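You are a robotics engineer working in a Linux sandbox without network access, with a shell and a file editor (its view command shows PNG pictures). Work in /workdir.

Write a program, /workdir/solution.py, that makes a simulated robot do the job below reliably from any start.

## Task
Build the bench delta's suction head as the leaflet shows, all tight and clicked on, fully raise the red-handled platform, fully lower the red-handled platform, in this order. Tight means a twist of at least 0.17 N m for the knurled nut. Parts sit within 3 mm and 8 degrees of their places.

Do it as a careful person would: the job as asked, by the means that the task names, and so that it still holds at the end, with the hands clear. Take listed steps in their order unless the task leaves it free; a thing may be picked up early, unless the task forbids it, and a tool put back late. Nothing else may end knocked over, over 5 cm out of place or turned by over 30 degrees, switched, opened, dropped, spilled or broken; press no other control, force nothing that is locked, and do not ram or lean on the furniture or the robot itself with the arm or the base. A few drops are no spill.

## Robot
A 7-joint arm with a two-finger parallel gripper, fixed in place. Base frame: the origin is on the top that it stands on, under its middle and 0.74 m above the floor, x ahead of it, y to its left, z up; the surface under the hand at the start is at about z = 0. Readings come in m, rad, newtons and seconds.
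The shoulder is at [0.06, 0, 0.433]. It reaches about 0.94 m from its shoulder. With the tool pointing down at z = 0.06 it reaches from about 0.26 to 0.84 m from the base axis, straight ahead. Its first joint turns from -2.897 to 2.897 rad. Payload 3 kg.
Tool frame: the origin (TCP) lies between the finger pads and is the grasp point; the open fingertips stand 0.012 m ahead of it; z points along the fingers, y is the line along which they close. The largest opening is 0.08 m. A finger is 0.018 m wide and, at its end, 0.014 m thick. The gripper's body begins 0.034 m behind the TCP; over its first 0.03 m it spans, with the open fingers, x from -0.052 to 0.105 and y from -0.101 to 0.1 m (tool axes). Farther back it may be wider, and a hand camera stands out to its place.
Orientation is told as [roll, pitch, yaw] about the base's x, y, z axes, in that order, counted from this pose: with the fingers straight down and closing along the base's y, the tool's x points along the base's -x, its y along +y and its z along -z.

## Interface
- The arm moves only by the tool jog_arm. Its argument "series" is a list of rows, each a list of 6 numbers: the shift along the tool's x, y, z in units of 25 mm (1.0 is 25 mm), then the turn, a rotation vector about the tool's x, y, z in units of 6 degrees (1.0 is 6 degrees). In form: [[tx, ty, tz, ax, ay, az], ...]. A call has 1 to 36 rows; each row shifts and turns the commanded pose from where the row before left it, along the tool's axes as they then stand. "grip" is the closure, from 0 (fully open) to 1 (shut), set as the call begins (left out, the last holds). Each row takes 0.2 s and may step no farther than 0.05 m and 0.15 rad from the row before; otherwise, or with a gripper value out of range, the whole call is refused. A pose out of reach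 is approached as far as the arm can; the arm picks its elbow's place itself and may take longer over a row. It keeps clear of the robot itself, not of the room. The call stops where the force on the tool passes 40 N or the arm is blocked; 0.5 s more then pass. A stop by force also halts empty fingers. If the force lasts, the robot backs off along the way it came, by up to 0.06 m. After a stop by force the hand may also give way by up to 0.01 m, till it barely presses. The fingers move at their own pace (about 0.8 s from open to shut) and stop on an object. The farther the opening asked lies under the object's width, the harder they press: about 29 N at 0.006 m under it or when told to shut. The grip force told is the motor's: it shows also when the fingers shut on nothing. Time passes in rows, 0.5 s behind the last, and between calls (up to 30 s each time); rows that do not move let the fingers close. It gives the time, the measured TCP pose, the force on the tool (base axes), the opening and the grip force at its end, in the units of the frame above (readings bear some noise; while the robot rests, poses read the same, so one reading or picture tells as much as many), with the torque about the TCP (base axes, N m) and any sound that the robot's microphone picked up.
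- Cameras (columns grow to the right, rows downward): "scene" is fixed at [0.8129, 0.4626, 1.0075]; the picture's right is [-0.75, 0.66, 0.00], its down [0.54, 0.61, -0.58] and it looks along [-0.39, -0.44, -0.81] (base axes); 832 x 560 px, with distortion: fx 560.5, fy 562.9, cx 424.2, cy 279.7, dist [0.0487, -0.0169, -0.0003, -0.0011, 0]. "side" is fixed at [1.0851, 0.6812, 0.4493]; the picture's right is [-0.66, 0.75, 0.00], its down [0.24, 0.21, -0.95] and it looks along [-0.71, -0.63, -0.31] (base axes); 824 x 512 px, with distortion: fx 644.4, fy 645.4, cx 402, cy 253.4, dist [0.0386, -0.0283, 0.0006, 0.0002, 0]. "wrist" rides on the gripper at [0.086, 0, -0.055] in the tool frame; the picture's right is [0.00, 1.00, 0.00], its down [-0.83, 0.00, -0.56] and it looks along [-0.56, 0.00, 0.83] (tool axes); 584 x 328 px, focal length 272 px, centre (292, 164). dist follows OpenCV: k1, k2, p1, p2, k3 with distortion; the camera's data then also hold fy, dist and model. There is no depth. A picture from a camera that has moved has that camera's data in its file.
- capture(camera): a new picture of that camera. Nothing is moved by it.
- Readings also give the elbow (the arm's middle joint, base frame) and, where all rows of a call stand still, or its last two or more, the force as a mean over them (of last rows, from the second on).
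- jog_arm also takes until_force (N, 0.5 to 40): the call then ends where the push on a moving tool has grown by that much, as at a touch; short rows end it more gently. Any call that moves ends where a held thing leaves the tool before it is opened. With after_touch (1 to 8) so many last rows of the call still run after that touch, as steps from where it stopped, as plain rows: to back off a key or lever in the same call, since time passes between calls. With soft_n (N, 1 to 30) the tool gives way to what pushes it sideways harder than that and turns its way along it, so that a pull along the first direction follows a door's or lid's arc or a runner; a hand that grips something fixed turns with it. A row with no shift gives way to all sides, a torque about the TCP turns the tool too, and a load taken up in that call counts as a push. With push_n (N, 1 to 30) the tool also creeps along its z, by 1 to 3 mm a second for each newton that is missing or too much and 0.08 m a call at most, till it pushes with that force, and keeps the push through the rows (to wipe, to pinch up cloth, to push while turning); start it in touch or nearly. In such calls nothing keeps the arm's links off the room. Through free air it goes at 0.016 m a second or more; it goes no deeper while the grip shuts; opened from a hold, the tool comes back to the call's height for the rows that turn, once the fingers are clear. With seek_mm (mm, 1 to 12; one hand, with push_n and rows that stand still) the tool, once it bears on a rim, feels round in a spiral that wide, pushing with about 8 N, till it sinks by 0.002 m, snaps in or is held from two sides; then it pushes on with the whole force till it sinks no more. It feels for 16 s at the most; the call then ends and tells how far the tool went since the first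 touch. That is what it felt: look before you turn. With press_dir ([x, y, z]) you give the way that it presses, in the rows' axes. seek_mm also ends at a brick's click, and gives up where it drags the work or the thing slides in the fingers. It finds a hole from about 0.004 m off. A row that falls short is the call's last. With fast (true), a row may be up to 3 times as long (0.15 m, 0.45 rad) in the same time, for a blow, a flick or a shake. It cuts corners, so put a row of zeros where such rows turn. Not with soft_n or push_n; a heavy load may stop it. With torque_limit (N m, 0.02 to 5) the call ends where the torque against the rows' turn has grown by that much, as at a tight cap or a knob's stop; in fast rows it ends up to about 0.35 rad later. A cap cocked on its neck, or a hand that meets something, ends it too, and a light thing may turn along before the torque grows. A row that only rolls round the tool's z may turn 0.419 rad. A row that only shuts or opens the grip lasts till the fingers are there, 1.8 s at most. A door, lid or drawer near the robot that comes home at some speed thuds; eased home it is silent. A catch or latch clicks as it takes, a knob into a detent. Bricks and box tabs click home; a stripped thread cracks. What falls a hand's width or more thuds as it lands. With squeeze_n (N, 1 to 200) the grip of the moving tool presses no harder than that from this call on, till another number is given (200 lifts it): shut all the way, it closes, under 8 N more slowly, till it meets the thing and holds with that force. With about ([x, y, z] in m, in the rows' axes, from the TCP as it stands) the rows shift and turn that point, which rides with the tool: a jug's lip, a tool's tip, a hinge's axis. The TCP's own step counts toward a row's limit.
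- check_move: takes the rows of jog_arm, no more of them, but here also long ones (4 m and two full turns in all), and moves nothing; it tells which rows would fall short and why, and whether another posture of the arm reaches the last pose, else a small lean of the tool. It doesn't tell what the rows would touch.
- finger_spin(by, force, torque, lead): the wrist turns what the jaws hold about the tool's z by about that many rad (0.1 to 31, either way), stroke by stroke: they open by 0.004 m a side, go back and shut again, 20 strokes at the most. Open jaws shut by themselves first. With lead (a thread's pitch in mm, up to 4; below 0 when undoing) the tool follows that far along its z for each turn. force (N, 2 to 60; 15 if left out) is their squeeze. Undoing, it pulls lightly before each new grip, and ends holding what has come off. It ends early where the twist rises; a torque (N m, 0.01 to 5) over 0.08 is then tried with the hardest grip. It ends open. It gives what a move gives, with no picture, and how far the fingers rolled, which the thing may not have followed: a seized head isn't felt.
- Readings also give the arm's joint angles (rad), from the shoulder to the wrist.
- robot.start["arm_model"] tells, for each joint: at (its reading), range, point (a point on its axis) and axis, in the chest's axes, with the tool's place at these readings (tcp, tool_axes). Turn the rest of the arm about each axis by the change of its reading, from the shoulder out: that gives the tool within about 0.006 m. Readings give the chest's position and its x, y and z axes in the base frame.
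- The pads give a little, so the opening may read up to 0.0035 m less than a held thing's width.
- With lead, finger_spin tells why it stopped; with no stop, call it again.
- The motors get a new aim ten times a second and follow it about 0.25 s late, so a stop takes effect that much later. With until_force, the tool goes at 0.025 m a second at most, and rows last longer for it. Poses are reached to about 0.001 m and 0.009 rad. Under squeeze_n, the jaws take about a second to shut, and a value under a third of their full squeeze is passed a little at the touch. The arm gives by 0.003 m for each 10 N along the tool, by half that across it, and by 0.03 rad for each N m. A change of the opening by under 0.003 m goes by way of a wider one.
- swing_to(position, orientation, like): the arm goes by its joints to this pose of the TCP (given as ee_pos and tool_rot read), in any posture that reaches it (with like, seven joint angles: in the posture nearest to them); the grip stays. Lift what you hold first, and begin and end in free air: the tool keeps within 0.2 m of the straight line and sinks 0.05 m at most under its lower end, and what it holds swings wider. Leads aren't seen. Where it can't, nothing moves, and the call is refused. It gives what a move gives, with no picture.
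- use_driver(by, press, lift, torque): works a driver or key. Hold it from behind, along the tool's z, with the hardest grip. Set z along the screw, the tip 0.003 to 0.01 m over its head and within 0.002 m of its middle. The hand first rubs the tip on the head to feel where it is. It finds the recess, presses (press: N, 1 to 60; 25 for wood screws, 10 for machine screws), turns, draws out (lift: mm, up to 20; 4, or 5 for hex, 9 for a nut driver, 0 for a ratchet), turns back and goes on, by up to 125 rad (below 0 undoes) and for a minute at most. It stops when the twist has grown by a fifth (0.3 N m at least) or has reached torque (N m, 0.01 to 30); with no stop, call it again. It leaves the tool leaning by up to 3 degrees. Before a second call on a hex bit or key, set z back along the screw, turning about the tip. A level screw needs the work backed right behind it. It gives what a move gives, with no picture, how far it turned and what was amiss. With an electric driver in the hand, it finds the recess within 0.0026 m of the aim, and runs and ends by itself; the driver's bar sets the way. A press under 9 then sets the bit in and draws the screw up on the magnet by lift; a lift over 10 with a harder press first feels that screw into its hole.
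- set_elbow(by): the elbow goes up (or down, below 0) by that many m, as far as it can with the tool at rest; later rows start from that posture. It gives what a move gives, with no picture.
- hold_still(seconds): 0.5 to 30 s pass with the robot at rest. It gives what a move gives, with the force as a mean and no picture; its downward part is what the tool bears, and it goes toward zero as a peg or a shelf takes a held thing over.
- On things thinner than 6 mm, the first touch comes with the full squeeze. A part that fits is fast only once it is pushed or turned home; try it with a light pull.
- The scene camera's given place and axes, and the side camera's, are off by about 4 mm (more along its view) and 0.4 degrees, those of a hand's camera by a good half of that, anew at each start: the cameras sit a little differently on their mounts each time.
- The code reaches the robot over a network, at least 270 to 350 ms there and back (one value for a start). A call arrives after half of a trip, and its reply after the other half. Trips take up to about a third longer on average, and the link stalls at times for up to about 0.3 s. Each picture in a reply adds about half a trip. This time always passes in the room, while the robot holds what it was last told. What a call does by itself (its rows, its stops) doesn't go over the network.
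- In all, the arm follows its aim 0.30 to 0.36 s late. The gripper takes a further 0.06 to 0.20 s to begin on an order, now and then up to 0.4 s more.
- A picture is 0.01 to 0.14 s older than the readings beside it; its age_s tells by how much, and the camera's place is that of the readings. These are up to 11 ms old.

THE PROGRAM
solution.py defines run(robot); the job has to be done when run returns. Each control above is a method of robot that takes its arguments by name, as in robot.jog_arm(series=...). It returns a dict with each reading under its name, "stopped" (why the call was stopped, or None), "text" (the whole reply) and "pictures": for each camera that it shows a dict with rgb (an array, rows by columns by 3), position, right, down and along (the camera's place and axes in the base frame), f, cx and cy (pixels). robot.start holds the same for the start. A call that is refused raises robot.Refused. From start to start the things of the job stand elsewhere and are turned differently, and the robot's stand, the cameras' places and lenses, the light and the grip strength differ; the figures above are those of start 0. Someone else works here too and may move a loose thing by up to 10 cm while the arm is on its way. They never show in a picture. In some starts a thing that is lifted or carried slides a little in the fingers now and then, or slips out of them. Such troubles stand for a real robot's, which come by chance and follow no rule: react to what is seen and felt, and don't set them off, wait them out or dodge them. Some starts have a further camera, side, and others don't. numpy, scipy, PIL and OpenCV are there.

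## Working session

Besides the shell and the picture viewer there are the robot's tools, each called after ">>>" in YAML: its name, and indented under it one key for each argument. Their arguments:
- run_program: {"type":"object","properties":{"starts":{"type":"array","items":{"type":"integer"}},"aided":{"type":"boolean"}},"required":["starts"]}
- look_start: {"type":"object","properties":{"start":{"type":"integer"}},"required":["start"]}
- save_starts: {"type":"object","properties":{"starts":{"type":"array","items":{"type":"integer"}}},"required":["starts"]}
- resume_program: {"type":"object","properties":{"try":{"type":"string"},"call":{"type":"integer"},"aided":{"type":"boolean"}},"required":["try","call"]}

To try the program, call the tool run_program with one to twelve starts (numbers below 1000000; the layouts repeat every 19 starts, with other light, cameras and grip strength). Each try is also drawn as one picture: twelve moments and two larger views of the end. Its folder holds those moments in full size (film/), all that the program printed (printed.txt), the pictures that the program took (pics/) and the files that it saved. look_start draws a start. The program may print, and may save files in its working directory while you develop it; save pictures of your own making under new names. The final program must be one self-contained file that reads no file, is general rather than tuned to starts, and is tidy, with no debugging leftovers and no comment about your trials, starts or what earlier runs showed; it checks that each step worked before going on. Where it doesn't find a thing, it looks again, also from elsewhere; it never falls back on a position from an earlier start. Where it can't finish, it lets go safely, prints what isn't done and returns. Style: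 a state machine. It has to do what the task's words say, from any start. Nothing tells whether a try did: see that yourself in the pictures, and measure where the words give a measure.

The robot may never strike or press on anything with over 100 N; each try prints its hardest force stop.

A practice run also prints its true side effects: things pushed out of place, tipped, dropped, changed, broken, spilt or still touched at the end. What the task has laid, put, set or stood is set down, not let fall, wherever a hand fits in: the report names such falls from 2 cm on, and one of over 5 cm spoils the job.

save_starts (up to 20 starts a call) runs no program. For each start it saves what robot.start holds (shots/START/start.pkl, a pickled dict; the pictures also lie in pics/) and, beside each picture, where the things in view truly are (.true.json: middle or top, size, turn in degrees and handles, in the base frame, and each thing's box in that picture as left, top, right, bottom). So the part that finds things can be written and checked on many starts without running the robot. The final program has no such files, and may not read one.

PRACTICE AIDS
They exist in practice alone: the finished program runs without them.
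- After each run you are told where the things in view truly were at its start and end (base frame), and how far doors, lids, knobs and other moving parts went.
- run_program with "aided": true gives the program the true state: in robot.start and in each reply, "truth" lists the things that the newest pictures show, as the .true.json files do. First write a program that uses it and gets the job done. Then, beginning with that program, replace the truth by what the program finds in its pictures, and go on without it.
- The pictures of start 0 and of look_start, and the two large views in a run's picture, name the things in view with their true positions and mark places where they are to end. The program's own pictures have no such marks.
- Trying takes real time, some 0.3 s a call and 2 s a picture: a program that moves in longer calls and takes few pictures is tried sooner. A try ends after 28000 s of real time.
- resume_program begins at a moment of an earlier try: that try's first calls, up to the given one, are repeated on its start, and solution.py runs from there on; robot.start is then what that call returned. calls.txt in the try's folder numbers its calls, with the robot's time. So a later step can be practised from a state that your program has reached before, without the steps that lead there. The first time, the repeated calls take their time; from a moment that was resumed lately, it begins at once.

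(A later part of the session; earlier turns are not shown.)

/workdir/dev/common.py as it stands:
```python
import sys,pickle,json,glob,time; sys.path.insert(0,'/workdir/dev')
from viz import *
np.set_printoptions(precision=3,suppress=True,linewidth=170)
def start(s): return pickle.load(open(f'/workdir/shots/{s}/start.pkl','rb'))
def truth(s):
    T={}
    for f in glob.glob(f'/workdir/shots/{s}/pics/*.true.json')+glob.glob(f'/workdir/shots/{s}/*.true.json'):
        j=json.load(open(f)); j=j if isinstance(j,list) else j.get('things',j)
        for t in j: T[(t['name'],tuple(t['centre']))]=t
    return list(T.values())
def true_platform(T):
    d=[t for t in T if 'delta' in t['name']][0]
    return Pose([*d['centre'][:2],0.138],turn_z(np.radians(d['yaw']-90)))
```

```bash
cd /workdir; cat src/h_parts.py src/i_bench.py
```

```text
from g_finding import *  #dev

# --------------------------------------------------------- finding the parts

FACE_AREAS = {"gasket": 38e-4, "manifold": 42e-4, "ejector": 6.5e-4, "filter": 3e-4,
              "nut": 4.8e-4, "muffler": 2.6e-4, "cup": 7.5e-4}
PALE = ("nut", "muffler", "pedestal")
PEG_HEIGHT = 0.0155
LOOSE_HEIGHT = 0.042        # nothing that lies loose on the table is taller


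class Part:
    """A part on the table, with the close pictures that show it."""

    def __init__(self, kind, pose, views):
        self.kind, self.shape, self.pose, self.views = kind, SHAPES[kind], pose, views

    @property
    def standing(self):
        """It rests on one of its ends, the right one or not."""
        return is_star(self.kind) or np.sin(self.pose.tilt) < 0.01

    @property
    def highest_grip(self):
        """The fingertips have to get under this height to hold it."""
        return self.pose.p[2] + max(self.shape.height / 2 - 0.001, 0.003) * abs(self.pose.axis[2]) - 0.003

    @property
    def upright(self):
        return self.pose.tilt < (0.35 if is_star(self.kind) else 0.01)


def is_star(kind):
    return isinstance(SHAPES[kind], Star)


def opened(mask, kernel):
    return cv2.morphologyEx(np.uint8(mask), cv2.MORPH_OPEN, kernel) > 0


def closed(mask, kernel):
    return cv2.morphologyEx(np.uint8(mask), cv2.MORPH_CLOSE, kernel) > 0


def median_tones(tone, size):
    return cv2.medianBlur(np.uint8(np.clip(128 + 64 * tone, 0, 255)), size // 2 * 2 + 1) / 64 - 2


def sightings(view, patch, shown):
    """The patches of colour that may be parts, each as (doubt, kind, place)."""
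    grid = patch.grid(0.012)
    tone = view.tones_at(grid)[0]
    odd = np.linalg.norm(tone - median_tones(tone, int(0.07 / patch.cell)), axis=-1) > 0.17
    rough = np.abs(tone - median_tones(tone, int(0.014 / patch.cell)))[..., 0]
    inner = cv2.erode(np.uint8(shown), disc(1)) > 0
    smallest = disc(0.005 / patch.cell)
    found = []
    for kind, area in FACE_AREAS.items():
        mask = coloured(kind, tone) & shown & (odd | (kind not in PALE + ("cup",)))
        for blob in blobs(opened(closed(mask, smallest), smallest)):
            cells = blob[:, 1], blob[:, 0]
            doubt = abs(np.log(len(blob) * patch.cell ** 2 / area))
            if doubt > 1.2:
                continue
            if kind in PALE:
                light, middle = tone[cells][:, 0], np.argsort(flat(blob - blob.mean(axis=0)))
                dull = np.median(light) < 0.35
                if dull and (kind == "muffler" or np.percentile(rough[cells][middle[:len(blob) // 2]], 70) < 0.04):
                    continue
                pierced = np.median(light) - light[middle[:9]].mean() > 0.15
                doubt += 0.5 * dull + 0.7 * (not dull and pierced != (kind == "nut"))
            found.append((doubt + (not inner[cells].all()), kind, grid[cells].mean(axis=0)))
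    return found


def relief(tone, own, cell):
    """Heights for a picture laid onto the table: bare table, mat, peg or something taller.

    The cells marked own belong to a part that is left out; they take the height of the ground nearby.
    """
    table = is_table(tone) & ~coloured("ejector", tone)
    light = (tone - median_tones(tone, int(0.07 / cell)))[..., 0]
    flat_grey = (np.abs(tone[..., 2]) < 0.08) & (np.abs(tone[..., 1] - 0.1) < 0.3) & (light < 0.25) & (light > -0.6)
    mat = opened(~table & flat_grey, disc(0.004 / cell))
    mat = closed(cv2.dilate(np.uint8(mat), disc(1)), disc(0.016 / cell))
    height = np.where(mat, MAT_HEIGHT, 0.0)
    for blob in blobs(opened(~table & ~flat_grey & ~own, np.ones((2, 2), np.uint8))):
        small = len(blob) * cell ** 2 < 1e-4
        height[blob[:, 1], blob[:, 0]] = PEG_HEIGHT if small else LOOSE_HEIGHT - 0.004
    return np.maximum(height, PEG_HEIGHT * cv2.dilate(np.uint8(height == PEG_HEIGHT), disc(1)))


def colour_share(kind, pose, views):
    """The share of the part's bulk that has its colour in the pictures."""
    points = pose.world(SHAPES[kind].hull() * 0.8)
    shares = [view.tones_at(points) for view in views]
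    return np.mean([coloured(kind, tone)[shown].mean() for tone, shown in shares if shown.any()] or [0.0])


def open_end_signs(pose, views):
    """How much speaks for the muffler's open end being at the pose's foot: its hole, and the groove near it."""
    signs = 0.0
    for view in views:
        eye = pose.local(view.eye)

        def light(radius, z, span):
            return view.tones_at(pose.world(ring(radius, z, 12, start=bearing(eye) - span / 2, span=span)[0]))[0][:, 0].mean()

        if unit(eye)[2] < -0.35:
            signs += 3 * (light(0.006, -0.0107, 2 * np.pi) - light(0.002, -0.0107, 2 * np.pi) - 0.06)
        if flat(unit(eye)) > 0.45:
            side = np.array([light(0.0078, z, 1.4) for z in np.arange(-0.005, 0.0011, 0.0004)])
            signs += np.max((side[:-6] + side[6:]) / 2 - side[3:-3])
    return signs


def merit(kind, pose, views):
    """How well the pictures bear out that such a part lies there, from 0 to 1."""
    return support(SHAPES[kind], pose, views)[0] * min(1.0, 0.3 + colour_share(kind, pose, views))


def settle(kind, pose, views):
    """Fits a part as it can rest on the table: on one end, or else leaning or lying."""
    shape = SHAPES[kind]
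    pose = fit(shape, pose, views, vec(0.003, 0.003, 0.003, 0.2, 0.2, 0.1 * is_star(kind)), (4, 4, 3, 3, 2, 1.5))
    if kind == "muffler":
        pose = max(pose, pose @ END_OVER_END, key=lambda option: open_end_signs(option, views))
    elif kind not in ("nut", "cup") and pose.axis[2] < 0:
        pose = pose @ END_OVER_END
    if np.sin(pose.tilt) > (0.07 if is_star(kind) else 0.25):
        return pose
    level = turn_onto(pose.axis, UP * np.sign(pose.axis[2])) @ pose.R
    spread = vec(0.003, 0.003, 0.003, 0, 0, 0.05 * is_star(kind))
    return fit(shape, Pose(pose.p, level), views, spread, (2, 1.5))


def stance_scores(kind, pose, shifts, view, tint):
    """For each shift of a pose, how well the edges fit and how much of the part's colour (tint) it covers."""
    shape = SHAPES[kind]
    _, pixels, normals = view.trace(shape, pose)
    moved = (view.project(pose.p + shifts) - view.project(pose.p))[:, None]
    stride = len(pixels) // 80 + 1
    scores = view.agreement(pixels[::stride] + moved, normals[::stride], 1.3).mean(axis=1)
    if not (is_star(kind) or kind in PALE):
        cell = 0.22 * shape.radius * view.scale(pose.p)
        cells = np.round(view.project(pose.world(shape.hull())) / cell * 16).astype(np.int32)
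        corner = cells.min(axis=0) // 16
        covered = cv2.fillConvexPoly(np.zeros((24, 24), np.uint8), cv2.convexHull(cells - 16 * corner), 1, shift=4)
        inside = (np.argwhere(covered)[:, ::-1] + corner) * cell
        scores += 0.008 * (2 * view.pick(tint, inside + moved) - 1).sum(axis=1)
    return scores


def locate(kind, place, views):
    """Tries every stance of a part near a place; gives the fitted poses with their merits, the best first."""
    shape, first = SHAPES[kind], views[0]
    tints = [cv2.blur(np.float32(coloured(kind, tones(cv2.blur(view.rgb, (3, 3))) - view.cast)), (3, 3)) for view in views]
    level_shifts = box_points((-0.009, 0.009), (-0.009, 0.009), (0, 0), 0.0015)
    starts = []
    for family in shape.stances:
        rest = shape.rest_height(angle_between(family[0][:, 2], UP))
        middles = [first.on_level(first.project(place), rest + base) for base in shape.BASES]
        shifts = np.vstack([middle - middles[1] + level_shifts for middle in middles])
        scores = np.array([sum(stance_scores(kind, Pose(middles[1], R), shifts, view, tint)
                               for view, tint in zip(views, tints)) for R in family])
        starts += [Pose(middles[1] + shifts[scores[i].argmax()], family[i]) for i in np.argsort(-scores.max(axis=1))[:3]]
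    found = []
    for pose in (settle(kind, start, views) for start in starts):
        lift = pose.p[2] - shape.rest_height(pose.tilt)
        if -0.005 < lift < shape.BASES[-1] + 0.004:
            found.append((merit(kind, pose, views), pose))
    return sorted(found, key=lambda item: -item[0])
from h_parts import *  #dev

# --------------------------------------------------------------------- bench

STAND = box_corners((-0.205, 0.148), (-0.14, 0.217), (0.107,))
COLUMN = ring(0.095, 0.5, 16, (0.06, 0.0))[0]
WALL_GAP = 0.265
HANDLE_BLOCK = box_corners((0.06, 0.116), (-0.009, 0.009), (0.018,))
SEATS = {"gasket": 0.0, "manifold": 0.005, "ejector": 0.017, "filter": 0.017,
         "nut": 0.031, "muffler": 0.049, "cup": 0.049}      # heights of the parts' feet over the platform


def seat_of(kind, stud):
    """The pose of a mounted part in the platform's frame."""
    return Pose(Platform.studs[stud] + UP * (SEATS[kind] + SHAPES[kind].height / 2), turn_z(STUD_ANGLES[0]))


class Bench:
    """What is known of the table and of the things on it."""

    def __init__(self, shoulder):
        self.shoulder = shoulder
        self.plan = Terrain(np.zeros(3), 1.1, 0.01)
        self.blue = np.zeros(self.plan.height.shape, bool)
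        self.platform = None
        self.outline = Platform()
        self.leaflet = None
        self.surveyed = False
        self.overviews = []     # pictures of the table from above, the newest first
        self.mounted = []       # shape and pose of each part on the platform, in its frame
        self.sighted = []       # doubt, kind and place of what may be a loose part
        self.ruled_out = []     # kind and place of what turned out to be none

    def note_table(self, view):
        tone, shown = view.tones_at(self.plan.grid())
        self.blue |= cv2.morphologyEx(np.uint8(is_table(tone) & shown), cv2.MORPH_OPEN, disc(1)) > 0

    @property
    def on_table(self):
        """The cells of the plan within the table's outline."""
        cells = max(blobs(self.blue), key=len, default=np.zeros((1, 2), int))
        return self.plan.footprint(self.plan.grid()[cells[:, 1], cells[:, 0]])

    def from_wall(self, points):
        """How far points are at least from the wall, which runs behind both the leaflet and the robot."""
        if self.leaflet is None:
            return np.ones(points.shape[:-1])
        ways = [(points - anchor) @ self.leaflet.R for anchor in (self.leaflet.p, self.shoulder)]
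        return np.max([WALL_GAP + way[..., 0] - 0.17 * np.abs(way[..., 1]) for way in ways], axis=0)

    def open_ground(self, view, grid):
        """Which points of a grid on the table the picture shows, and not too flatly."""
        bodies = [np.vstack([STAND, STAND * vec(1, 1, 0)]), np.vstack([COLUMN * vec(1, 1, 0.5), COLUMN * vec(1, 1, 0.2)])]
        if self.platform is not None:
            top = np.vstack([ring(0.072, STUD_LENGTH, 12)[0], HANDLE_BLOCK])
            bodies.append(self.platform.world(np.vstack([ring(0.124, -0.138, 6)[0], ring(0.124, -0.118, 6)[0], top])))
        if self.leaflet is not None:
            board = Leaflet().face(vec(-1.04, 1.04), vec(0, 1)[:, None])
            bodies.append(self.leaflet.world(np.vstack([board + vec(0.01, 0, 0), board[:2] - vec(Leaflet.BASE, 0, 0)])))
        in_front = [points for points in bodies if (view.camera().local(points)[:, 2] > 0.01).all()]
        shown = view.pick(view.clear_of(in_front), view.project(grid)) > 0
        return shown & (flat(grid - view.eye) < 1.1 * view.eye[2])

    def note_parts(self, view):
        """Enters and returns what a picture shows of loose parts."""
        patch = Terrain(view.eye, 1.1 * view.eye[2], 0.002)
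        on_table = cv2.dilate(np.uint8(self.on_table), disc(1))
        fresh = [(doubt + flat(place - view.eye), kind, place)
                 for doubt, kind, place in sightings(view, patch, self.open_ground(view, patch.grid(0.012)))
                 if self.plan.at(on_table, place)
                 and not any(kind == other and flat(place - there) < 0.012 for other, there in self.ruled_out)]
        kept = []
        for doubt, kind, place in sorted(fresh + self.sighted, key=lambda item: item[0]):
            if not any(kind == other and flat(place - there) < 0.9 * SHAPES[kind].radius + 0.005 for _, other, there in kept):
                kept.append((doubt, kind, place))
        self.sighted = kept
        return fresh

    def forget(self, place, radius):
        self.sighted = [item for item in self.sighted if flat(item[2] - place) > radius]

    def rule_out(self, kind, place):
        self.ruled_out.append((kind, place))
        self.sighted = [item for item in self.sighted if item[1] != kind or flat(item[2] - place) > 0.012]

    def stud_top(self, stud):
        return self.platform.world(Platform.studs[stud] + UP * STUD_LENGTH)

    def enter(self, kind, stud):
        """Notes that a part now sits on a stud."""
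        self.mounted.append((SHAPES[kind], seat_of(kind, stud)))
        self.outline.covered[... if is_star(kind) else stud] = SEATS[kind] + SHAPES[kind].height

    def terrain(self, centre=np.zeros(3), half=1.1, cell=0.008, floor=LOOSE_HEIGHT, handle=True):
        """Heights of the fixtures and of what is mounted, over a level floor."""
        terrain = Terrain(centre, half, cell)
        terrain.height += floor if self.surveyed else Leaflet.LENGTH
        for points in (STAND, COLUMN, ring(0.015, 1.5, 16, POST[:2])[0]):
            terrain.add(points)
        if self.leaflet is not None:
            terrain.height[self.from_wall(terrain.grid()) < 0] = 1.5
            for along in np.linspace(0.1, 1.0, 10):
                edge = Leaflet().face(vec(-1.04, 1.04), along) + vec(0.025, 0, 0)
                back = edge * vec(0, 1, 1) - vec(Leaflet.BASE + 0.01, 0, 0)
                terrain.add(self.leaflet.world(np.vstack([edge, back])))
        if self.platform is not None:
            pieces = [ring(0.124, -0.118, 6)[0], ring(0.098, -0.063, 18)[0], ring(0.071, 0, 6, start=np.pi / 6)[0]]
            pieces += [box_corners((0, out), (-0.026, 0.026), (top,)) @ turn_z(a).T
                       for a in STUD_ANGLES for out, top in ((0.13, -0.078), (0.105, -0.048), (0.085, -0.018))]
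            pieces += [ring(STUD_RADIUS, STUD_LENGTH, 8, stud[:2])[0] for stud in Platform.studs]
            pieces += [HANDLE_BLOCK] * handle
            pieces += [pose.world(shape.hull()) for shape, pose in self.mounted]
            for points in pieces:
                terrain.add(self.platform.world(points))
        return terrain

    @property
    def level(self):
        """The height of the table, as the arm's readings have it."""
        return self.platform.p[2] - PLATFORM_HEIGHT

    def ground(self, centre, views, part=None):
        """A fine map of the heights round a place on the table, without the part that is to be taken."""
        terrain = self.terrain(centre, 0.2, 0.002, floor=0.0)
        grid = terrain.grid(0.009)
        height = np.full(grid.shape[:2], LOOSE_HEIGHT, np.float32)
        for view in reversed(views):
            shown = self.open_ground(view, grid)
            own = np.zeros_like(shown)
            if part is not None:
                for piece in part.shape.pieces():
                    own |= terrain.footprint(view.on_level(view.project(part.pose.world(piece)), 0.009))
                own = cv2.dilate(np.uint8(own), disc(1)) > 0
            height[shown] = relief(view.tones_at(grid)[0], own, terrain.cell)[shown]
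        terrain.height = np.maximum(terrain.height, height) + np.float32(self.level)
        own = 0.0 if part is None else part.shape.radius + 0.008
        for doubt, kind, place in self.sighted:
            if kind == "nut" and doubt < 1.0 and flat(place - centre) > own:
                terrain.add(ring(0.011, 0.024, 8, place[:2])[0])
        return terrain

    def free_spots(self, near, radius):
        """Places on the bare table for a part of this radius, with room all round, the best first."""
        grid, fixtures = self.plan.grid(), self.terrain(floor=0.0)
        bare = self.blue & (fixtures.at(fixtures.height, grid) < 0.01)
        for doubt, kind, place in self.sighted:
            bare &= (doubt > 1.0) | (flat(grid - place) > SHAPES[kind].radius + 0.008)
        room = cv2.distanceTransform(np.uint8(bare), cv2.DIST_L2, 3) * self.plan.cell - radius
        spare = cv2.distanceTransform(np.uint8(bare | ~self.on_table), cv2.DIST_L2, 3) * self.plan.cell
        toward_post = unit((grid - self.shoulder)[..., :2]) @ unit((POST - self.shoulder)[:2])
        cost = (4 * np.maximum(0, toward_post - 0.6) + 10 * np.maximum(0, 0.12 - spare)
                + 10 * np.maximum(0, 0.06 - room) + 10 * np.maximum(0, 0.3 - self.from_wall(grid))
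                + 6 * np.maximum(0, np.abs(flat(grid - self.shoulder) - 0.47) - 0.1)
                + flat(grid - near) + 1e3 * (room < 0.02))
        while cost.min() < 1e3:
            spot = grid.reshape(-1, 3)[cost.argmin()]
            cost += 1e3 * (flat(grid - spot) < 0.07)
            yield spot
```

```bash
cd /workdir; cat src/j_looking.py src/z_job.py src/header.txt
```

```text
from i_bench import *  #dev

# ------------------------------------------------------------------- looking

YAWS = np.radians(np.arange(0, 360, 15))


class Gone(Trouble):
    """A part is not where it was taken to be."""


class PlatformLost(Trouble):
    """The platform is not where it was."""


def facing(pose):
    """The yaw of a tool pose, as tool_axes takes it."""
    return bearing(np.cross(pose.R[:, 1], UP))


class Scout:
    """Takes the wrist camera to where it sees what is needed."""

    def __init__(self, arm, bench):
        self.arm, self.bench = arm, bench

    def look_at(self, point, distance, lean, unlike=(), apart=np.radians(70)):
        """A picture of the point, from a side that differs from those of the views in unlike."""
        arm, terrain = self.arm, self.bench.terrain()
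        outward = bearing(point - arm.kin.shoulder)
        options = []
        for farther, other_lean in ((0, 0), (0.04, 0), (0, 0.35), (0.08, 0), (0.08, 0.6), (0.16, 0.3), (0.25, 0.7)):
            for yaw in YAWS[::2] + outward:
                tool = Pose(np.zeros(3), tool_axes(yaw, lean + other_lean))
                camera = tool @ WRIST_CAMERA
                tool = tool.shifted(point - (distance + farther) * camera.axis - camera.p)
                cost, q = arm.posture([tool], terrain)
                likeness = sum(max(0, 1 - abs(wrap(yaw - facing(view.tool))) / apart) for view in unlike)
                options.append((cost + 2 * likeness + 6 * farther + other_lean, q, tool))
            if min(option[0] for option in options) < 1.3:
                break
        arm.take_up(options, terrain)
        return arm.look()

    def sweep(self, near, radius, height, least):
        """Pictures from above, one after the other, till the table round a place has been shown."""
        bench, plan = self.bench, self.bench.plan
        grid = plan.grid()
        reach, from_wall = flat(grid - bench.shoulder), bench.from_wall(grid)
        todo = (reach < 0.9) & (from_wall > 0.15) & ~plan.footprint(STAND) & (flat(grid - near) < radius)
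        if bench.platform is not None:
            todo &= flat(grid - bench.platform.p) > 0.13
        spots = (reach > 0.28) & (reach < 0.72) & (from_wall > 0.25)
        for _ in range(24):
            on_table = bench.on_table
            gain = cv2.filter2D(np.float32(todo & on_table), -1, np.float32(disc(0.5 * height / plan.cell)))
            gain *= spots & (cv2.erode(np.uint8(on_table), disc(0.15 / plan.cell)) > 0)
            if gain.max() < least:
                return
            spot = grid.reshape(-1, 3)[np.argmax(gain / (1 + flat(grid - self.arm.pose.p)))]
            spots &= flat(grid - spot) > 0.4 * height
            todo &= flat(grid - spot) > 0.3 * height
            try:
                view = self.look_at(spot, height, np.radians(-25))
            except NoWay:
                continue
            bench.note_table(view)
            bench.overviews = [view] + bench.overviews[:11]
            shown = cv2.erode(np.uint8(bench.open_ground(view, grid)), disc(2)) > 0
            todo &= ~(shown & (flat(grid - view.eye) < 0.8 * height))
            yield view

    def calibrate(self):
        """Measures the platform from several sides, and with it how the wrist camera sits."""
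        bench, views = self.bench, []
        for lean, distance in ((-25, 0.2), (0, 0.2), (-20, 0.17), (15, 0.2), (-25, 0.26)):
            view = self.look_at(bench.platform.p + UP * 0.02, distance, np.radians(lean), views[-3:])
            _, pose = slide(bench.outline, bench.platform, view, 0.015)
            bench.platform = fit(bench.outline, pose, [view], vec(0.005, 0.005, 0, 0, 0, 0.03), (5, 3))
            views.append(view)
        bench.platform = fit(bench.outline, bench.platform, views, vec(0.005, 0.005, 0.001, 0, 0, 0.03),
                             (10, 8, 6, 4, 3, 2, 1.5, 1.5),
                             mount_spread=vec(0.003, 0.003, 0.004, 0.005, 0.005, 0.005, 0.003))
        if support(bench.outline, bench.platform, views)[0] < 0.4:
            raise PlatformLost("the close pictures don't bear out the platform's place")

    def check_platform(self, view):
        """Brings the platform's pose up to date with a close picture."""
        bench = self.bench
        view = view.without([bench.platform.world(pose.world(piece))
                             for shape, pose in bench.mounted if isinstance(shape, Lathe) for piece in shape.pieces()])
        poses = [fit(bench.outline, bench.platform, [view], vec(0.0005, 0.0005, 0, 0, 0, 0.005), (3, 2, 1.5)),
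                 fit(bench.outline, slide(bench.outline, bench.platform, view, 0.008, 2.0)[1], [view],
                     vec(0.003, 0.003, 0, 0, 0, 0.05), (8, 5, 3, 2, 1.5))]
        shares = [support(bench.outline, pose, [view])[0] - 0.08 * i for i, pose in enumerate(poses)]
        note("platform", np.round(shares, 2), [np.round(bench.platform.local(pose.p)[:2] * 1000, 1) for pose in poses])  #dev
        if max(shares) < 0.3:
            raise PlatformLost("the platform is not where it was")
        bench.platform = poses[np.argmax(shares)]

    def over_seat(self, kind, stud, view):
        """How far a part that is on a stud stands over its seat; infinite where none is seen."""
        seat = self.bench.platform @ seat_of(kind, stud)
        spread = vec(0.0004, 0.0004, 0.001, 0, 0, 0)
        poses = [fit(SHAPES[kind], seat.shifted(UP * z), [view], spread, (2, 1.5)) for z in np.arange(0, 0.0121, 0.0015)]
        merits = [merit(kind, pose, [view]) for pose in poses]
        note("over seat", np.round(merits, 2), round((poses[np.argmax(merits)].p[2] - seat.p[2]) * 1000, 1))  #dev
        return poses[np.argmax(merits)].p[2] - seat.p[2] if max(merits) > 0.4 else np.inf

    def examine(self, kind, place):
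        """Looks closely at what may be a part of this kind; gives the Part, or None."""
        views = []
        for distance, lean in ((0.22, -22), (0.16, 0), (0.16, -12), (0.15, 10)):
            views.insert(0, self.look_at(place, distance, np.radians(lean), views))
            near = [there for _, other, there in self.bench.note_parts(views[0])
                    if other == kind and flat(there - place) < SHAPES[kind].radius + 0.008]
            if len(views) == 1:
                place = min(near, key=lambda there: flat(there - place), default=place)
            found = locate(kind, place, views)
            note("examine", kind, len(views), [(round(m, 2), np.round(p.p, 4), round(np.degrees(p.tilt))) for m, p in found[:1]])  #dev
            if not found or min(found[0][0], merit(kind, found[0][1], views[:1]) + 0.1) < 0.4:
                return None
            best, part = found[0][0], Part(kind, found[0][1], views)
            place = part.pose.p
            if len(views) > 1 and best > 0.7 and part.upright:
                break
        rivals = [other for other in PALE if kind in PALE and other != kind]
        if any(rating > best for other in rivals for rating, _ in locate(other, place, views)[:1]):
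            return None
        return part if best > 0.45 else None
from k_handling import *  #dev

# ----------------------------------------------------------------------- job

CENTRE = 3
STEPS = ([("gasket", CENTRE), ("manifold", CENTRE), ("ejector", CENTRE)] + [("filter", stud) for stud in range(3)]
         + [("nut", stud) for stud in (CENTRE, 0, 1, 2)] + [("muffler", CENTRE)] + [("cup", stud) for stud in range(3)])
SEARCHES = ((0.22, 0.3), (2.0, 0.36), (2.0, 0.28))      # radius and camera height
PATIENCE = 16                                           # setbacks allowed within one step
TIME_LIMIT = 3000


class State(enum.Enum):
    SURVEY = "survey"
    MEASURE = "measure"
    FETCH = "fetch"
    SEARCH = "search"
    PICK = "pick"
    SET_DOWN = "set_down"
    MOUNT = "mount"
    CHECK = "check"
    TIGHTEN = "tighten"
    RAISE = "raise_platform"
    LOWER = "lower_platform"
    GIVE_UP = "give_up"
    PARK = "park"
    DONE = None


class Job:
    """The state machine. Each state is a method that returns the next state."""

    def __init__(self, robot):
        self.robot = robot
        self.arm = Arm(robot)
        self.bench = Bench(self.arm.kin.shoulder)
        self.scout = Scout(self.arm, self.bench)
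        self.hand = Hand(self.arm, self.bench, self.scout)
        self.steps = list(STEPS)
        self.strokes = ["raise the platform", "lower the platform"]
        self.part = None            # the part to be picked up next
        self.site = None            # where a part was last seen or lost
        self.awkward = []           # places at which picking a part up has failed
        self.over = None            # how far the last part stands over its seat
        self.low = None             # the TCP's height with the handle down
        self.setbacks = self.searches = self.misfits = 0

    def run(self):
        state = State.SURVEY
        while state is not State.DONE:
            note(">>", state.name, self.steps[:1], "t", self.arm.reading["time_s"], "call", getattr(self.robot, "n", ""))  #dev
            try:
                state = getattr(self, state.value)()
            except (Trouble, self.robot.Refused) as trouble:
                print(f"{state.name}: {trouble}")
                state = self.recover(state, trouble)
            spent = self.setbacks > PATIENCE or self.arm.reading["time_s"] > TIME_LIMIT and self.steps
            if spent and state not in (State.PARK, State.DONE):
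                state = State.GIVE_UP

    def recover(self, state, trouble):
        """The state in which to go on after a trouble."""
        self.setbacks += 1
        if state is State.PARK:
            return State.DONE
        if state is State.GIVE_UP:
            return State.PARK
        if isinstance(trouble, PlatformLost):
            return State.MEASURE
        if isinstance(trouble, Slipped) or isinstance(trouble, Gone) and state in (State.CHECK, State.TIGHTEN):
            self.site, self.searches = self.arm.pose.p, 0
            at_stud = flat(self.site - self.bench.stud_top(self.steps[0][1])) < 0.04
            return State.CHECK if at_stud and state is State.MOUNT else State.SEARCH
        if state is State.TIGHTEN:
            return State.CHECK
        if state is State.PICK:
            self.awkward.append(self.part.pose.p)
            return State.FETCH
        if state is State.MOUNT:
            self.misfits += 1
            return State.SET_DOWN if isinstance(trouble, NoWay) or self.misfits % 3 == 0 else State.MOUNT
        return state

    def onward(self):
        """The state for what is to be done next."""
        if self.hand.holding:
            return State.MOUNT
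        return State.FETCH if self.steps else State.RAISE

    def step_done(self):
        self.bench.enter(*self.steps.pop(0))
        self.setbacks = self.searches = self.misfits = 0
        return self.onward()

    def survey(self):
        """Finds the table, the delta and the leaflet."""
        bench, pictures = self.bench, self.robot.start["pictures"]
        views = [View(pictures[camera]) for camera in ("scene", "side") if camera in pictures]
        views.append(self.arm.view(pictures["wrist"]) if self.setbacks == 0 else self.arm.look())
        for view in views:
            bench.note_table(view)
        bench.platform = find_platform(views + bench.overviews)
        bench.leaflet = find_leaflet(views, bench.plan, bench.on_table)
        near, radius = (self.arm.pose.p, 2.0) if bench.platform is None else (bench.platform.p, 0.58)
        close = list(self.scout.sweep(near, radius, 0.4 + 0.03 * self.setbacks, 120))
        bench.platform = find_platform(close) or bench.platform
        bench.leaflet = find_leaflet(views + close, bench.plan, bench.on_table)
        if bench.platform is None or bench.leaflet is None and self.setbacks < 2:
            raise Trouble("the delta or the leaflet was not found")
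        bench.surveyed = True
        return State.MEASURE

    def measure(self):
        """Measures the platform closely; where that has failed, it is looked for anew."""
        bench = self.bench
        if self.setbacks:
            views = list(self.scout.sweep(bench.platform.p, 0.2, 0.36, 20))
            bench.platform = find_platform(views) or bench.platform
        self.scout.calibrate()
        if not bench.sighted:
            for view in bench.overviews:
                bench.note_parts(view)
        return self.onward()

    def fetch(self):
        """Looks closely at the likeliest sighting of the part that is needed."""
        kind = self.steps[0][0]
        doubts = [(doubt + 0.6 * sum(flat(place - there) < 0.015 for there in self.awkward), place)
                  for doubt, other, place in self.bench.sighted if other == kind]
        doubt, place = min(doubts, key=lambda item: item[0], default=(np.inf, None))
        if doubt > 1.7 + self.searches:
            return State.SEARCH
        if doubt < 0.6:
            self.site = place
        try:
            self.part = self.scout.examine(kind, place)
        except NoWay:
            self.part = None
        if self.part is None:
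            self.bench.rule_out(kind, place)
            return State.FETCH
        return State.PICK

    def search(self):
        """Looks over the table again: first where a part was last, then everywhere."""
        if self.searches >= len(SEARCHES):
            return State.GIVE_UP
        bench = self.bench
        radius, height = SEARCHES[self.searches]
        self.searches += 1
        bench.ruled_out = bench.ruled_out * (radius < 1)
        for view in self.scout.sweep(bench.platform.p if self.site is None else self.site, radius, height, 30):
            bench.note_parts(view)
        return State.FETCH

    def pick(self):
        self.hand.pick(self.part)
        return State.MOUNT if self.part.upright else State.SET_DOWN

    def set_down(self):
        """Puts the part down to take it anew."""
        self.setbacks += 1
        self.bench.sighted.insert(0, (0.0, self.hand.kind, self.hand.set_down()))
        return State.FETCH

    def mount(self):
        self.hand.mount(self.steps[0][1])
        return State.CHECK

    def check(self):
        """Makes sure that the part is on its seat, or a nut on its thread."""
        kind, stud = self.steps[0]
        allowed = ON_SEAT + (THREAD_START - SEATS["nut"]) * (kind == "nut")
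        self.over = self.hand.over_seat(kind, stud, allowed)
        if self.over > allowed:
            raise Trouble(f"the {kind} hangs too high on its stud")
        return State.TIGHTEN if kind == "nut" else self.step_done()

    def tighten(self):
        self.hand.tighten(self.steps[0][1], self.over)
        return self.step_done()

    def raise_platform(self):
        if self.low is None:
            self.hand.take_handle()
            self.low = self.arm.pose.p[2]
        rise = self.hand.move_platform(1) - self.low
        note("rise", rise)  #dev
        if rise < STROKE - 0.003:
            raise Trouble("the platform stopped short of the top")
        self.strokes.pop(0)
        return State.LOWER

    def lower_platform(self):
        left = self.hand.move_platform(-1) - self.low
        note("left", left)  #dev
        if left > 0.002:
            raise Trouble("the platform stopped short of the bottom")
        self.arm.shift(-UP * 0.001)
        self.strokes.pop(0)
        return State.PARK

    def give_up(self):
        self.setbacks = 0
        if self.hand.holding:
            self.hand.set_down()
        return State.PARK

    def park(self):
        """Lets go, takes the hand clear and tells how far the job has got."""
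        todo = [f"mount a {kind}" for kind, _ in self.steps] + self.strokes
        print("Not done: " + ", ".join(todo) if todo else "The job is done.")
        if self.hand.holding:
            self.arm.feel(self.arm.aim.shifted(-UP * self.arm.pose.p[2]), 3, 0.02)
        self.hand.release()
        self.arm.feel(self.arm.aim.shifted(UP * max(0.02, 0.32 - self.arm.pose.p[2])), 10, 0.01)
        return State.DONE


def run(robot):
    Job(robot).run()
"""Builds the bench delta's suction head, then raises and lowers its platform.

Everything is found by fitting the kit's shapes to the edges in the wrist camera's pictures.
Each part is examined, picked up, put on its stud by feel and checked; one that is not
upright is first stood up on the bare table. The state machine is the class Job at the end.
"""
```

```bash
cd /workdir; cat src/c_vision.py; cat dev/ed.py dev/build.py
```

```text
from b_shapes import *  #dev

# -------------------------------------------------------------------- vision

CAMERA_IN_TOOL = vec(0.086, 0.0, -0.055)
CAMERA_LOOK = vec(-0.562, 0.0, 0.827)


def box_corners(x, y, z):
    return np.array([[a, b, c] for a in x for b in y for c in z], float)


def finger_corners(gap, side):
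    """Corners of a fingertip and of the shank behind it, in the tool frame."""
    g = gap / 2
    tip = box_corners((-0.0095, 0.0095), (g - 0.0005, g + 0.0145), (-0.013, 0.0125))
    shank = np.vstack([box_corners((-0.010, 0.010), (g + 0.004, g + 0.018), (-0.010,)),
                       box_corners((-0.012, 0.012), (g + 0.008, g + 0.030), (-0.036,))])
    return tip * vec(1, side, 1), shank * vec(1, side, 1)


def tones(rgb):
    """Brightness, blue over red, and green over both, on a log scale."""
    return np.log(rgb + 8) @ np.array([[1 / 3, -1, -0.5], [1 / 3, 0, 1], [1 / 3, 1, -0.5]], np.float32)


def colour_cast(rgb):
    """The tones of grey in a picture that shows much of the room."""
    tone = tones(cv2.GaussianBlur(rgb, (0, 0), 1.2)).reshape(-1, 3)
    grey = np.abs(tone[:, 1] - np.percentile(tone[:, 1], 20)) < 0.1
    return np.median(tone[grey], axis=0) * vec(0, 1, 1)


def is_table(tone):
    return (np.abs(tone[..., 1] - 0.44) < 0.22) & (np.abs(tone[..., 2]) < 0.08)


def coloured(kind, tone):
    """Where the tones are those of this kind of part."""
    light, blue, green = np.moveaxis(tone, -1, 0)
    grey = (np.abs(blue) < 0.2) & (np.abs(green) < 0.08)
    return {"gasket": (blue < -0.6) & (np.abs(green) < 0.13),
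            "manifold": (blue > 0.2) & (green > 0.14),
            "ejector": (blue > 0.33) & (green < -0.045) | (blue > 0.7) & (green < 0.05),
            "filter": (blue < -0.35) & (green > 0.13),
            "nut": grey & (light > -0.6),
            "cup": grey & (light < -0.6),
            "grey": grey}.get(kind, grey & (light > 0))


class View:
    """One picture with its camera. Wrist pictures share one mount correction (shift, turn, zoom).

    Less cast, its tones are zero for a grey that is as bright as the table.
    """

    def __init__(self, picture, mount=None, tool=None, gap=0.0, cast=None):
        self.rgb = np.asarray(picture["rgb"], np.float32)
        self.cast = colour_cast(self.rgb) if cast is None else cast
        tone = tones(self.rgb[::4, ::4]) - self.cast
        table = is_table(tone)
        self.cast = self.cast + vec(np.median(tone[table if table.sum() > 50 else ...][..., 0]), 0, 0)
        self.size = np.array(self.rgb.shape[1::-1])
        u, _, v = np.linalg.svd(np.column_stack([picture[k] for k in ("right", "down", "along")]))
        self.given = Pose(picture["position"], u @ v)
        self.focal = vec(picture["f"], picture.get("fy") or picture["f"])
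        self.centre = vec(picture["cx"], picture["cy"]) - 0.5
        dist = picture.get("dist")
        self.dist = np.zeros(5) if dist is None else np.array(dist, float)
        self.mount = np.zeros(7) if mount is None else mount
        self.tool = tool
        self.clear = np.zeros(self.rgb.shape[:2], np.uint8)
        self.clear[3:-3, 3:-3] = 1
        if tool is not None:
            self.clear = self.clear_of([tool.world(piece) for side in (-1, 1) for piece in finger_corners(gap, side)])
        self.fields = {}

    def camera(self, mount=None):
        mount = self.mount if mount is None else mount
        return self.given @ Pose(mount[:3], turn(mount[3:6]))

    @property
    def eye(self):
        return self.camera().p

    def project(self, points, mount=None):
        mount = self.mount if mount is None else mount
        q = self.camera(mount).local(points)
        xy = np.clip(q[..., :2] / np.maximum(q[..., 2:], 1e-4), -50, 50)
        if self.dist.any():
            k1, k2, p1, p2, k3 = self.dist
            x, y = xy[..., 0], xy[..., 1]
            r2 = np.minimum(x * x + y * y, 1.6)
            radial = 1 + r2 * (k1 + r2 * (k2 + r2 * k3))
            xy = np.stack([x * radial + 2 * p1 * x * y + p2 * (r2 + 2 * x * x),
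                           y * radial + 2 * p2 * x * y + p1 * (r2 + 2 * y * y)], axis=-1)
        return xy * self.focal * (1 + mount[6]) + self.centre

    def on_level(self, pixels, z):
        """Where the rays through these pixels meet the height z."""
        xy = (np.asarray(pixels, float) - self.centre) / (self.focal * (1 + self.mount[6]))
        xy = cv2.undistortPoints(xy.reshape(-1, 1, 2), np.eye(3), self.dist).reshape(xy.shape)
        camera = self.camera()
        rays = np.concatenate([xy, np.ones_like(xy[..., :1])], axis=-1) @ camera.R.T
        return camera.p + rays * (z - camera.p[2]) / np.minimum(rays[..., 2:], -1e-3)

    def scale(self, point):
        """Pixels for each metre at this point."""
        return self.focal[0] / max(self.camera().local(point)[2], 0.02)

    def clear_of(self, bodies):
        """The pixels that neither the fingers nor these bodies hide."""
        clear = self.clear.copy()
        for points in bodies:
            hull = cv2.convexHull(np.round(self.project(points)).astype(np.int32))
            cv2.fillConvexPoly(clear, hull, 0)
            cv2.polylines(clear, [hull], True, 0, 2)
        return clear

    def without(self, bodies):
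        """The same picture, with what these bodies hide left out."""
        view = copy.copy(self)
        view.clear, view.fields = self.clear_of(bodies), {}
        return view

    def pick(self, image, pixels):
        index = np.clip(np.round(pixels).astype(int), 0, self.size - 1)
        return image[index[..., 1], index[..., 0]]

    def shows(self, pixels):
        return self.pick(self.clear, pixels) > 0

    def colours(self, pixels):
        grid = pixels.reshape(-1, pixels.shape[-2], 2).astype(np.float32)
        values = cv2.remap(self.rgb, grid, None, cv2.INTER_LINEAR, borderMode=cv2.BORDER_REPLICATE)
        return values.reshape(pixels.shape[:-1] + (3,))

    def tones_at(self, points):
        """The tones that the picture has at a grid of points, and which of them it shows."""
        pixels = self.project(points)
        return tones(self.colours(pixels)) - self.cast, self.shows(pixels)

    def field(self, blur):
        """Edge directions as doubled-angle vectors, about unit length on a clear edge."""
        if not self.fields:
            tone = np.log(cv2.GaussianBlur(self.rgb, (0, 0), 0.7) + 25)
            gx = cv2.Scharr(tone, cv2.CV_32F, 1, 0) / 32
            gy = cv2.Scharr(tone, cv2.CV_32F, 0, 1) / 32
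            xx, yy, xy = (gx * gx).mean(axis=2), (gy * gy).mean(axis=2), (gx * gy).mean(axis=2)
            self.fields[0] = (np.dstack([xx - yy, 2 * xy]) / (xx + yy + 0.025 ** 2)[..., None]
                              * self.clear[..., None])
        if blur not in self.fields:
            self.fields[blur] = cv2.GaussianBlur(self.fields[0], (0, 0), blur)
        return self.fields[blur]

    def trace(self, shape, pose):
        """The shape's visible edges: points in its own frame, their pixels and the normals there."""
        points, tangents = shape.outline(pose.local(self.eye))
        pixels = self.project(pose.world(points))
        along = unit(self.project(pose.world(points + 1e-4 * tangents)) - pixels)
        return points, pixels, along[:, ::-1] * vec(-1, 1)

    def agreement(self, pixels, normals, blur=0):
        """How well the picture's edges run along these points, from -1 to 1 for each."""
        doubled = np.stack([normals[..., 0] ** 2 - normals[..., 1] ** 2,
                            2 * normals[..., 0] * normals[..., 1]], axis=-1)
        return np.sum(self.pick(self.field(blur), pixels) * doubled, axis=-1)

    def edges_near(self, pixels, normals, window):
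        """Offsets along the normals to the best edge within the window, and a weight for each."""
        s = np.arange(-window - 1.5, window + 1.51, 0.25)
        line = pixels[:, None] + s[:, None] * normals[:, None]
        aside = (normals[:, ::-1] * vec(-1, 1))[:, None]
        profile = (self.colours(line - aside) + self.colours(line) + self.colours(line + aside)) / 3
        slope = np.linalg.norm(profile[:, 6:] - profile[:, :-6], axis=2)
        s = s[3:-3]
        peak = np.zeros_like(slope, bool)
        peak[:, 1:-1] = (slope[:, 1:-1] >= slope[:, :-2]) & (slope[:, 1:-1] >= slope[:, 2:])
        level = profile.mean(axis=(1, 2))[:, None] + 25
        merit = peak * np.sqrt(slope / level) * np.exp(-0.5 * (s / window) ** 2)
        best = merit.argmax(axis=1)
        height = slope[np.arange(len(best)), best][:, None]
        crest = np.clip(slope - 0.65 * height, 0, None) * (np.abs(s - s[best][:, None]) < 1.3)
        offsets = (crest * s).sum(axis=1) / (crest.sum(axis=1) + 1e-9)
        contrast = (height / level)[:, 0] * (merit.max(axis=1) > 0)
        found = pixels + offsets[:, None] * normals
        weights = (contrast ** 2 / (contrast ** 2 + 0.1 ** 2) * self.shows(pixels) * self.shows(found)
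                   * (self.agreement(found, normals) > 0))
        return offsets, weights


def support(shape, pose, views):
    """The share of the shape's edges that the pictures bear out, and the share that is in view."""
    hits, shown = [], []
    for view in views:
        _, pixels, normals = view.trace(shape, pose)
        offsets, weights = view.edges_near(pixels, normals, 1.5)
        found = pixels + offsets[:, None] * normals
        hits.append(np.clip(view.agreement(found, normals) * 1.5, 0, 1) * np.exp(-(offsets / 1.2) ** 2)
                    * (weights > 0))
        shown.append(view.shows(pixels))
    hits, shown = np.concatenate(hits), np.concatenate(shown)
    return hits.sum() / max(shown.sum(), 0.4 * len(shown)), shown.mean()


def fit(shape, start, views, spread, windows, axes=np.eye(3), mount_spread=None):
    """Moves a pose till the shape's edges lie on those of the pictures.

    spread tells how far it may be off in shift and turn along axes. With mount_spread the
    wrist camera's mount correction is fitted as well, in place.
    """
    mount = views[0].mount
    spread = np.concatenate([spread, np.zeros(7) if mount_spread is None else mount_spread])
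    free = np.flatnonzero(spread > 0)
    x = np.concatenate([np.zeros(6), mount])

    def placed(x):
        return Pose(start.p + axes @ x[:3], turn(axes @ x[3:6]) @ start.R)

    for window in windows:
        traces = []
        for view in views:
            points, pixels, normals = view.trace(shape, placed(x))
            offsets, weights = view.edges_near(pixels, normals, window)
            traces.append((points, pixels + offsets[:, None] * normals, normals, weights))
        weights = np.concatenate([trace[3] for trace in traces])

        def misses(x):
            pose, trial = placed(x), None if mount_spread is None else x[6:]
            return np.concatenate([np.sum((view.project(pose.world(points), trial) - found) * normals, axis=1)
                                   for view, (points, found, normals, _) in zip(views, traces)])

        miss = misses(x)
        slopes = np.column_stack([(misses(x + 1e-3 * spread * (np.arange(13) == i)) - miss) / 1e-3
                                  for i in free])
        now, step = x[free] / spread[free], np.zeros(len(free))
        for softness in (0.6, 0.4, 0.25, 0.25):
            w = weights / (1 + ((miss + slopes @ step) / (softness * window)) ** 2)
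            step = -np.linalg.solve(slopes.T @ (slopes * w[:, None]) + np.eye(len(free)),
                                    slopes.T @ (w * miss) + now)
        x[free] += step * spread[free]
        if mount_spread is not None:
            mount[:] = x[6:]
    return placed(x)


def slide(shape, pose, view, reach, blur=1.0):
    """The best level shift of the pose within reach, as (score, pose)."""
    _, pixels, normals = view.trace(shape, pose)
    scale = view.scale(pose.p)
    stride = max(1.0, 1.5 * blur)
    s = np.arange(-np.ceil(reach * scale / stride), np.ceil(reach * scale / stride) + 1) * stride
    shifts = np.stack(np.meshgrid(s, s), axis=-1).reshape(-1, 1, 2)
    scores = view.agreement(pixels + shifts, normals, blur).mean(axis=1)
    best = scores.argmax()
    return scores[best], Pose(view.on_level(view.project(pose.p) + shifts[best, 0], pose.p[2]), pose.R)
def sub(f,a,b):
    f='/workdir/'+f; s=open(f).read(); assert s.count(a)==1,(f,a,s.count(a)); open(f,'w').write(s.replace(a,b))
import glob,sys,re
dev=len(sys.argv)>1
out=[]
for f in sorted(glob.glob('/workdir/src/[a-z]_*.py')):
    L=[l for l in open(f).read().splitlines() if not (l.endswith('#dev') and (not dev or re.match(r'from \w+ import \*',l)))]
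    out.append('\n'.join(L).strip('\n'))
head=open('/workdir/src/header.txt').read()
s=head+'\n\n\n'.join(out)+'\n'
if dev:
    t=open('/workdir/dev/tap.py').read().replace("; sys.path.insert(0,'/workdir/src')","")
    d=open('/workdir/dev/devrun.py').read(); d=d[d.index('def devrun'):]
    s+='\nimport io,contextlib,traceback\n'+t+d+'\n'+(open(sys.argv[1]).read() if sys.argv[1].endswith('.py') else 'def run(robot): devrun(robot)\n')
open('/workdir/solution.py','w').write(s); compile(s,'s','exec'); print(len(s.splitlines()),'lines')
```

```bash
cd /workdir; cat dev/rd.py dev/t49.py; ls runs | tail -12
```

```text
"""loads the data of a dev run"""
import sys; sys.path.insert(0,'/workdir/dev')
from common import *
from z_job import *
import re
np.set_printoptions(precision=4,suppress=True,linewidth=200,legacy='1.25')
class Run:
    def __init__(s,name):
        d=s.d=pickle.load(open(f'/workdir/runs/{name}/data.pkl','rb'))
        class R:
            start=d['start']
            class Refused(Exception): pass
        s.job=j=Job(R); s.arm,s.bench,s.hand=j.arm,j.bench,j.hand; s.arm.mount[:]=d['mount']; b=s.bench; b.platform=Pose(*d['platform']); b.leaflet=d['leaflet'] and Pose(*d['leaflet']); b.surveyed=True
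        s.log={l['n']:l for l in d['log']}; s.calls={c[0]:c for c in d['calls']}; s.V={}
        s.text=open(f'/workdir/runs/{name}/log.txt').read()
        end=int(re.search(r'>> MEASURE.*call (\d+)',s.text).group(1))
        P=d['start']['pictures']; s.fixed=[View(P[c]) for c in ('scene','side') if c in P]
        b.overviews=[s.view(n) for n in s.log if n<=end][::-1]
        for v in s.fixed+b.overviews: b.note_table(v)
    def sight(s):
        for v in s.bench.overviews: s.bench.note_parts(v)
    def view(s,n):
        if n not in s.V:
            l=s.log[n]; keep=s.arm.reading; s.arm.reading=l['reading']; s.V[n]=s.arm.view({**l['pic'],'rgb':cv2.imdecode(l['pic']['rgb'],1)}); s.arm.reading=keep
        return s.V[n]
    def at(s,n): s.arm.reading=s.calls[n][3]; s.arm.aim=s.arm.pose
    def pics(s,a,b): return [n for n in s.log if a<n<=b]
    def show(s,a,b):
        for n in range(a,b+1):
            if n in s.calls:
                _,name,k,r=s.calls[n]
                if name!='capture': print(n,name,{x:y for x,y in k.items() if x not in('series','like','position','orientation','press_dir')},r['ee_pos'],np.round(r['tool_rot'],2),r['wrist_force'],r['finger_gap'],(r['stopped'] or '')[:60],r.get('heard') or '')
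def hmap(t,top=0.045): return cv2.applyColorMap(np.uint8(np.clip(t.height/top,0,1)*255),cv2.COLORMAP_VIRIDIS)[::-1].copy()
def small(v,k=0.6): return cv2.resize(np.uint8(v.rgb[...,::-1]),None,fx=k,fy=k,interpolation=cv2.INTER_AREA)
import j_looking,k_handling,collections
j_looking.note=k_handling.note=lambda *a:None
def part_at(r,c):
    """the Part that was to be picked at call c"""
    L=r.text.splitlines(); i=[k for k,l in enumerate(L) if l.startswith('>> PICK') and l.endswith(f'call {c}')][0]
    m=re.match(r'examine (\w+) (\d) .*array\(\[(.*?)\]',L[i-1]); V=[r.view(n) for n in r.pics(0,c)[::-1][:int(m.group(2))]]
    r.at(max(n for n in r.calls if n<=c)); return Part(m.group(1),locate(m.group(1),np.array(eval(m.group(3))),V)[0][1],V)
def mounted_upto(r,c):
    r.bench.mounted=[]; st=[m for m in re.finditer(r">> \w+ \[\('(\w+)', (\d)\)\] t \S+ call (\d+)",r.text) if int(m.group(3))<=c][-1]
    for k,s in STEPS[:STEPS.index((st.group(1),int(st.group(2))))]: r.bench.enter(k,s)
def why(r,options):
    T=r.bench.terrain(); f=sorted([o for o in options if np.isfinite(o[0])],key=lambda o:o[0])
    return f'options {len(options)} finite {len(f)} routes {[len(r.arm.routes(o[1],T)) for o in f[:4]]} start clear {r.arm.clearance(r.arm.joints[None],T,0.016)[0]:.3f} best {[round(o[0],1) for o in f[:2]]}'
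from rd import *
for n,c in ((37,297),(30,299),(34,124),(34,174),(28,201),(28,208),(25,319),(25,395),(24,167),(26,450),(21,179)):
    r=Run(f'022_start{n}'); r.sight()
    c=max([int(m.group(1)) for m in re.finditer(r'>> PICK .* call (\d+)',r.text) if int(m.group(1))<=c])
    mounted_upto(r,c); p=part_at(r,c); t=time.time(); O=r.hand.grasp_options(p,r.bench.ground(p.pose.p,p.views+r.bench.overviews,p)); t=time.time()-t
    s=''
    for o in sorted(O,key=lambda o:o[0])[:2]:
        tool,w,op=o[2]; s+=f' | {o[0]:.1f} yaw {np.degrees(facing(tool)):.0f} lean {np.degrees(np.arcsin(-tool.R[2,0])):.0f} w {w:.3f}+{op-w:.3f} tips {tool.p[2]-tip_depth(tool.R):.4f}'
    print(n,p.kind,p.pose.p,round(np.degrees(p.pose.tilt)),why(r,O),f't {t:.1f}',s)
022_start33
022_start34
022_start36
022_start37
023_start23
023_start24
023_start25
023_start28
023_start30
023_start34
023_start35
023_start37
```

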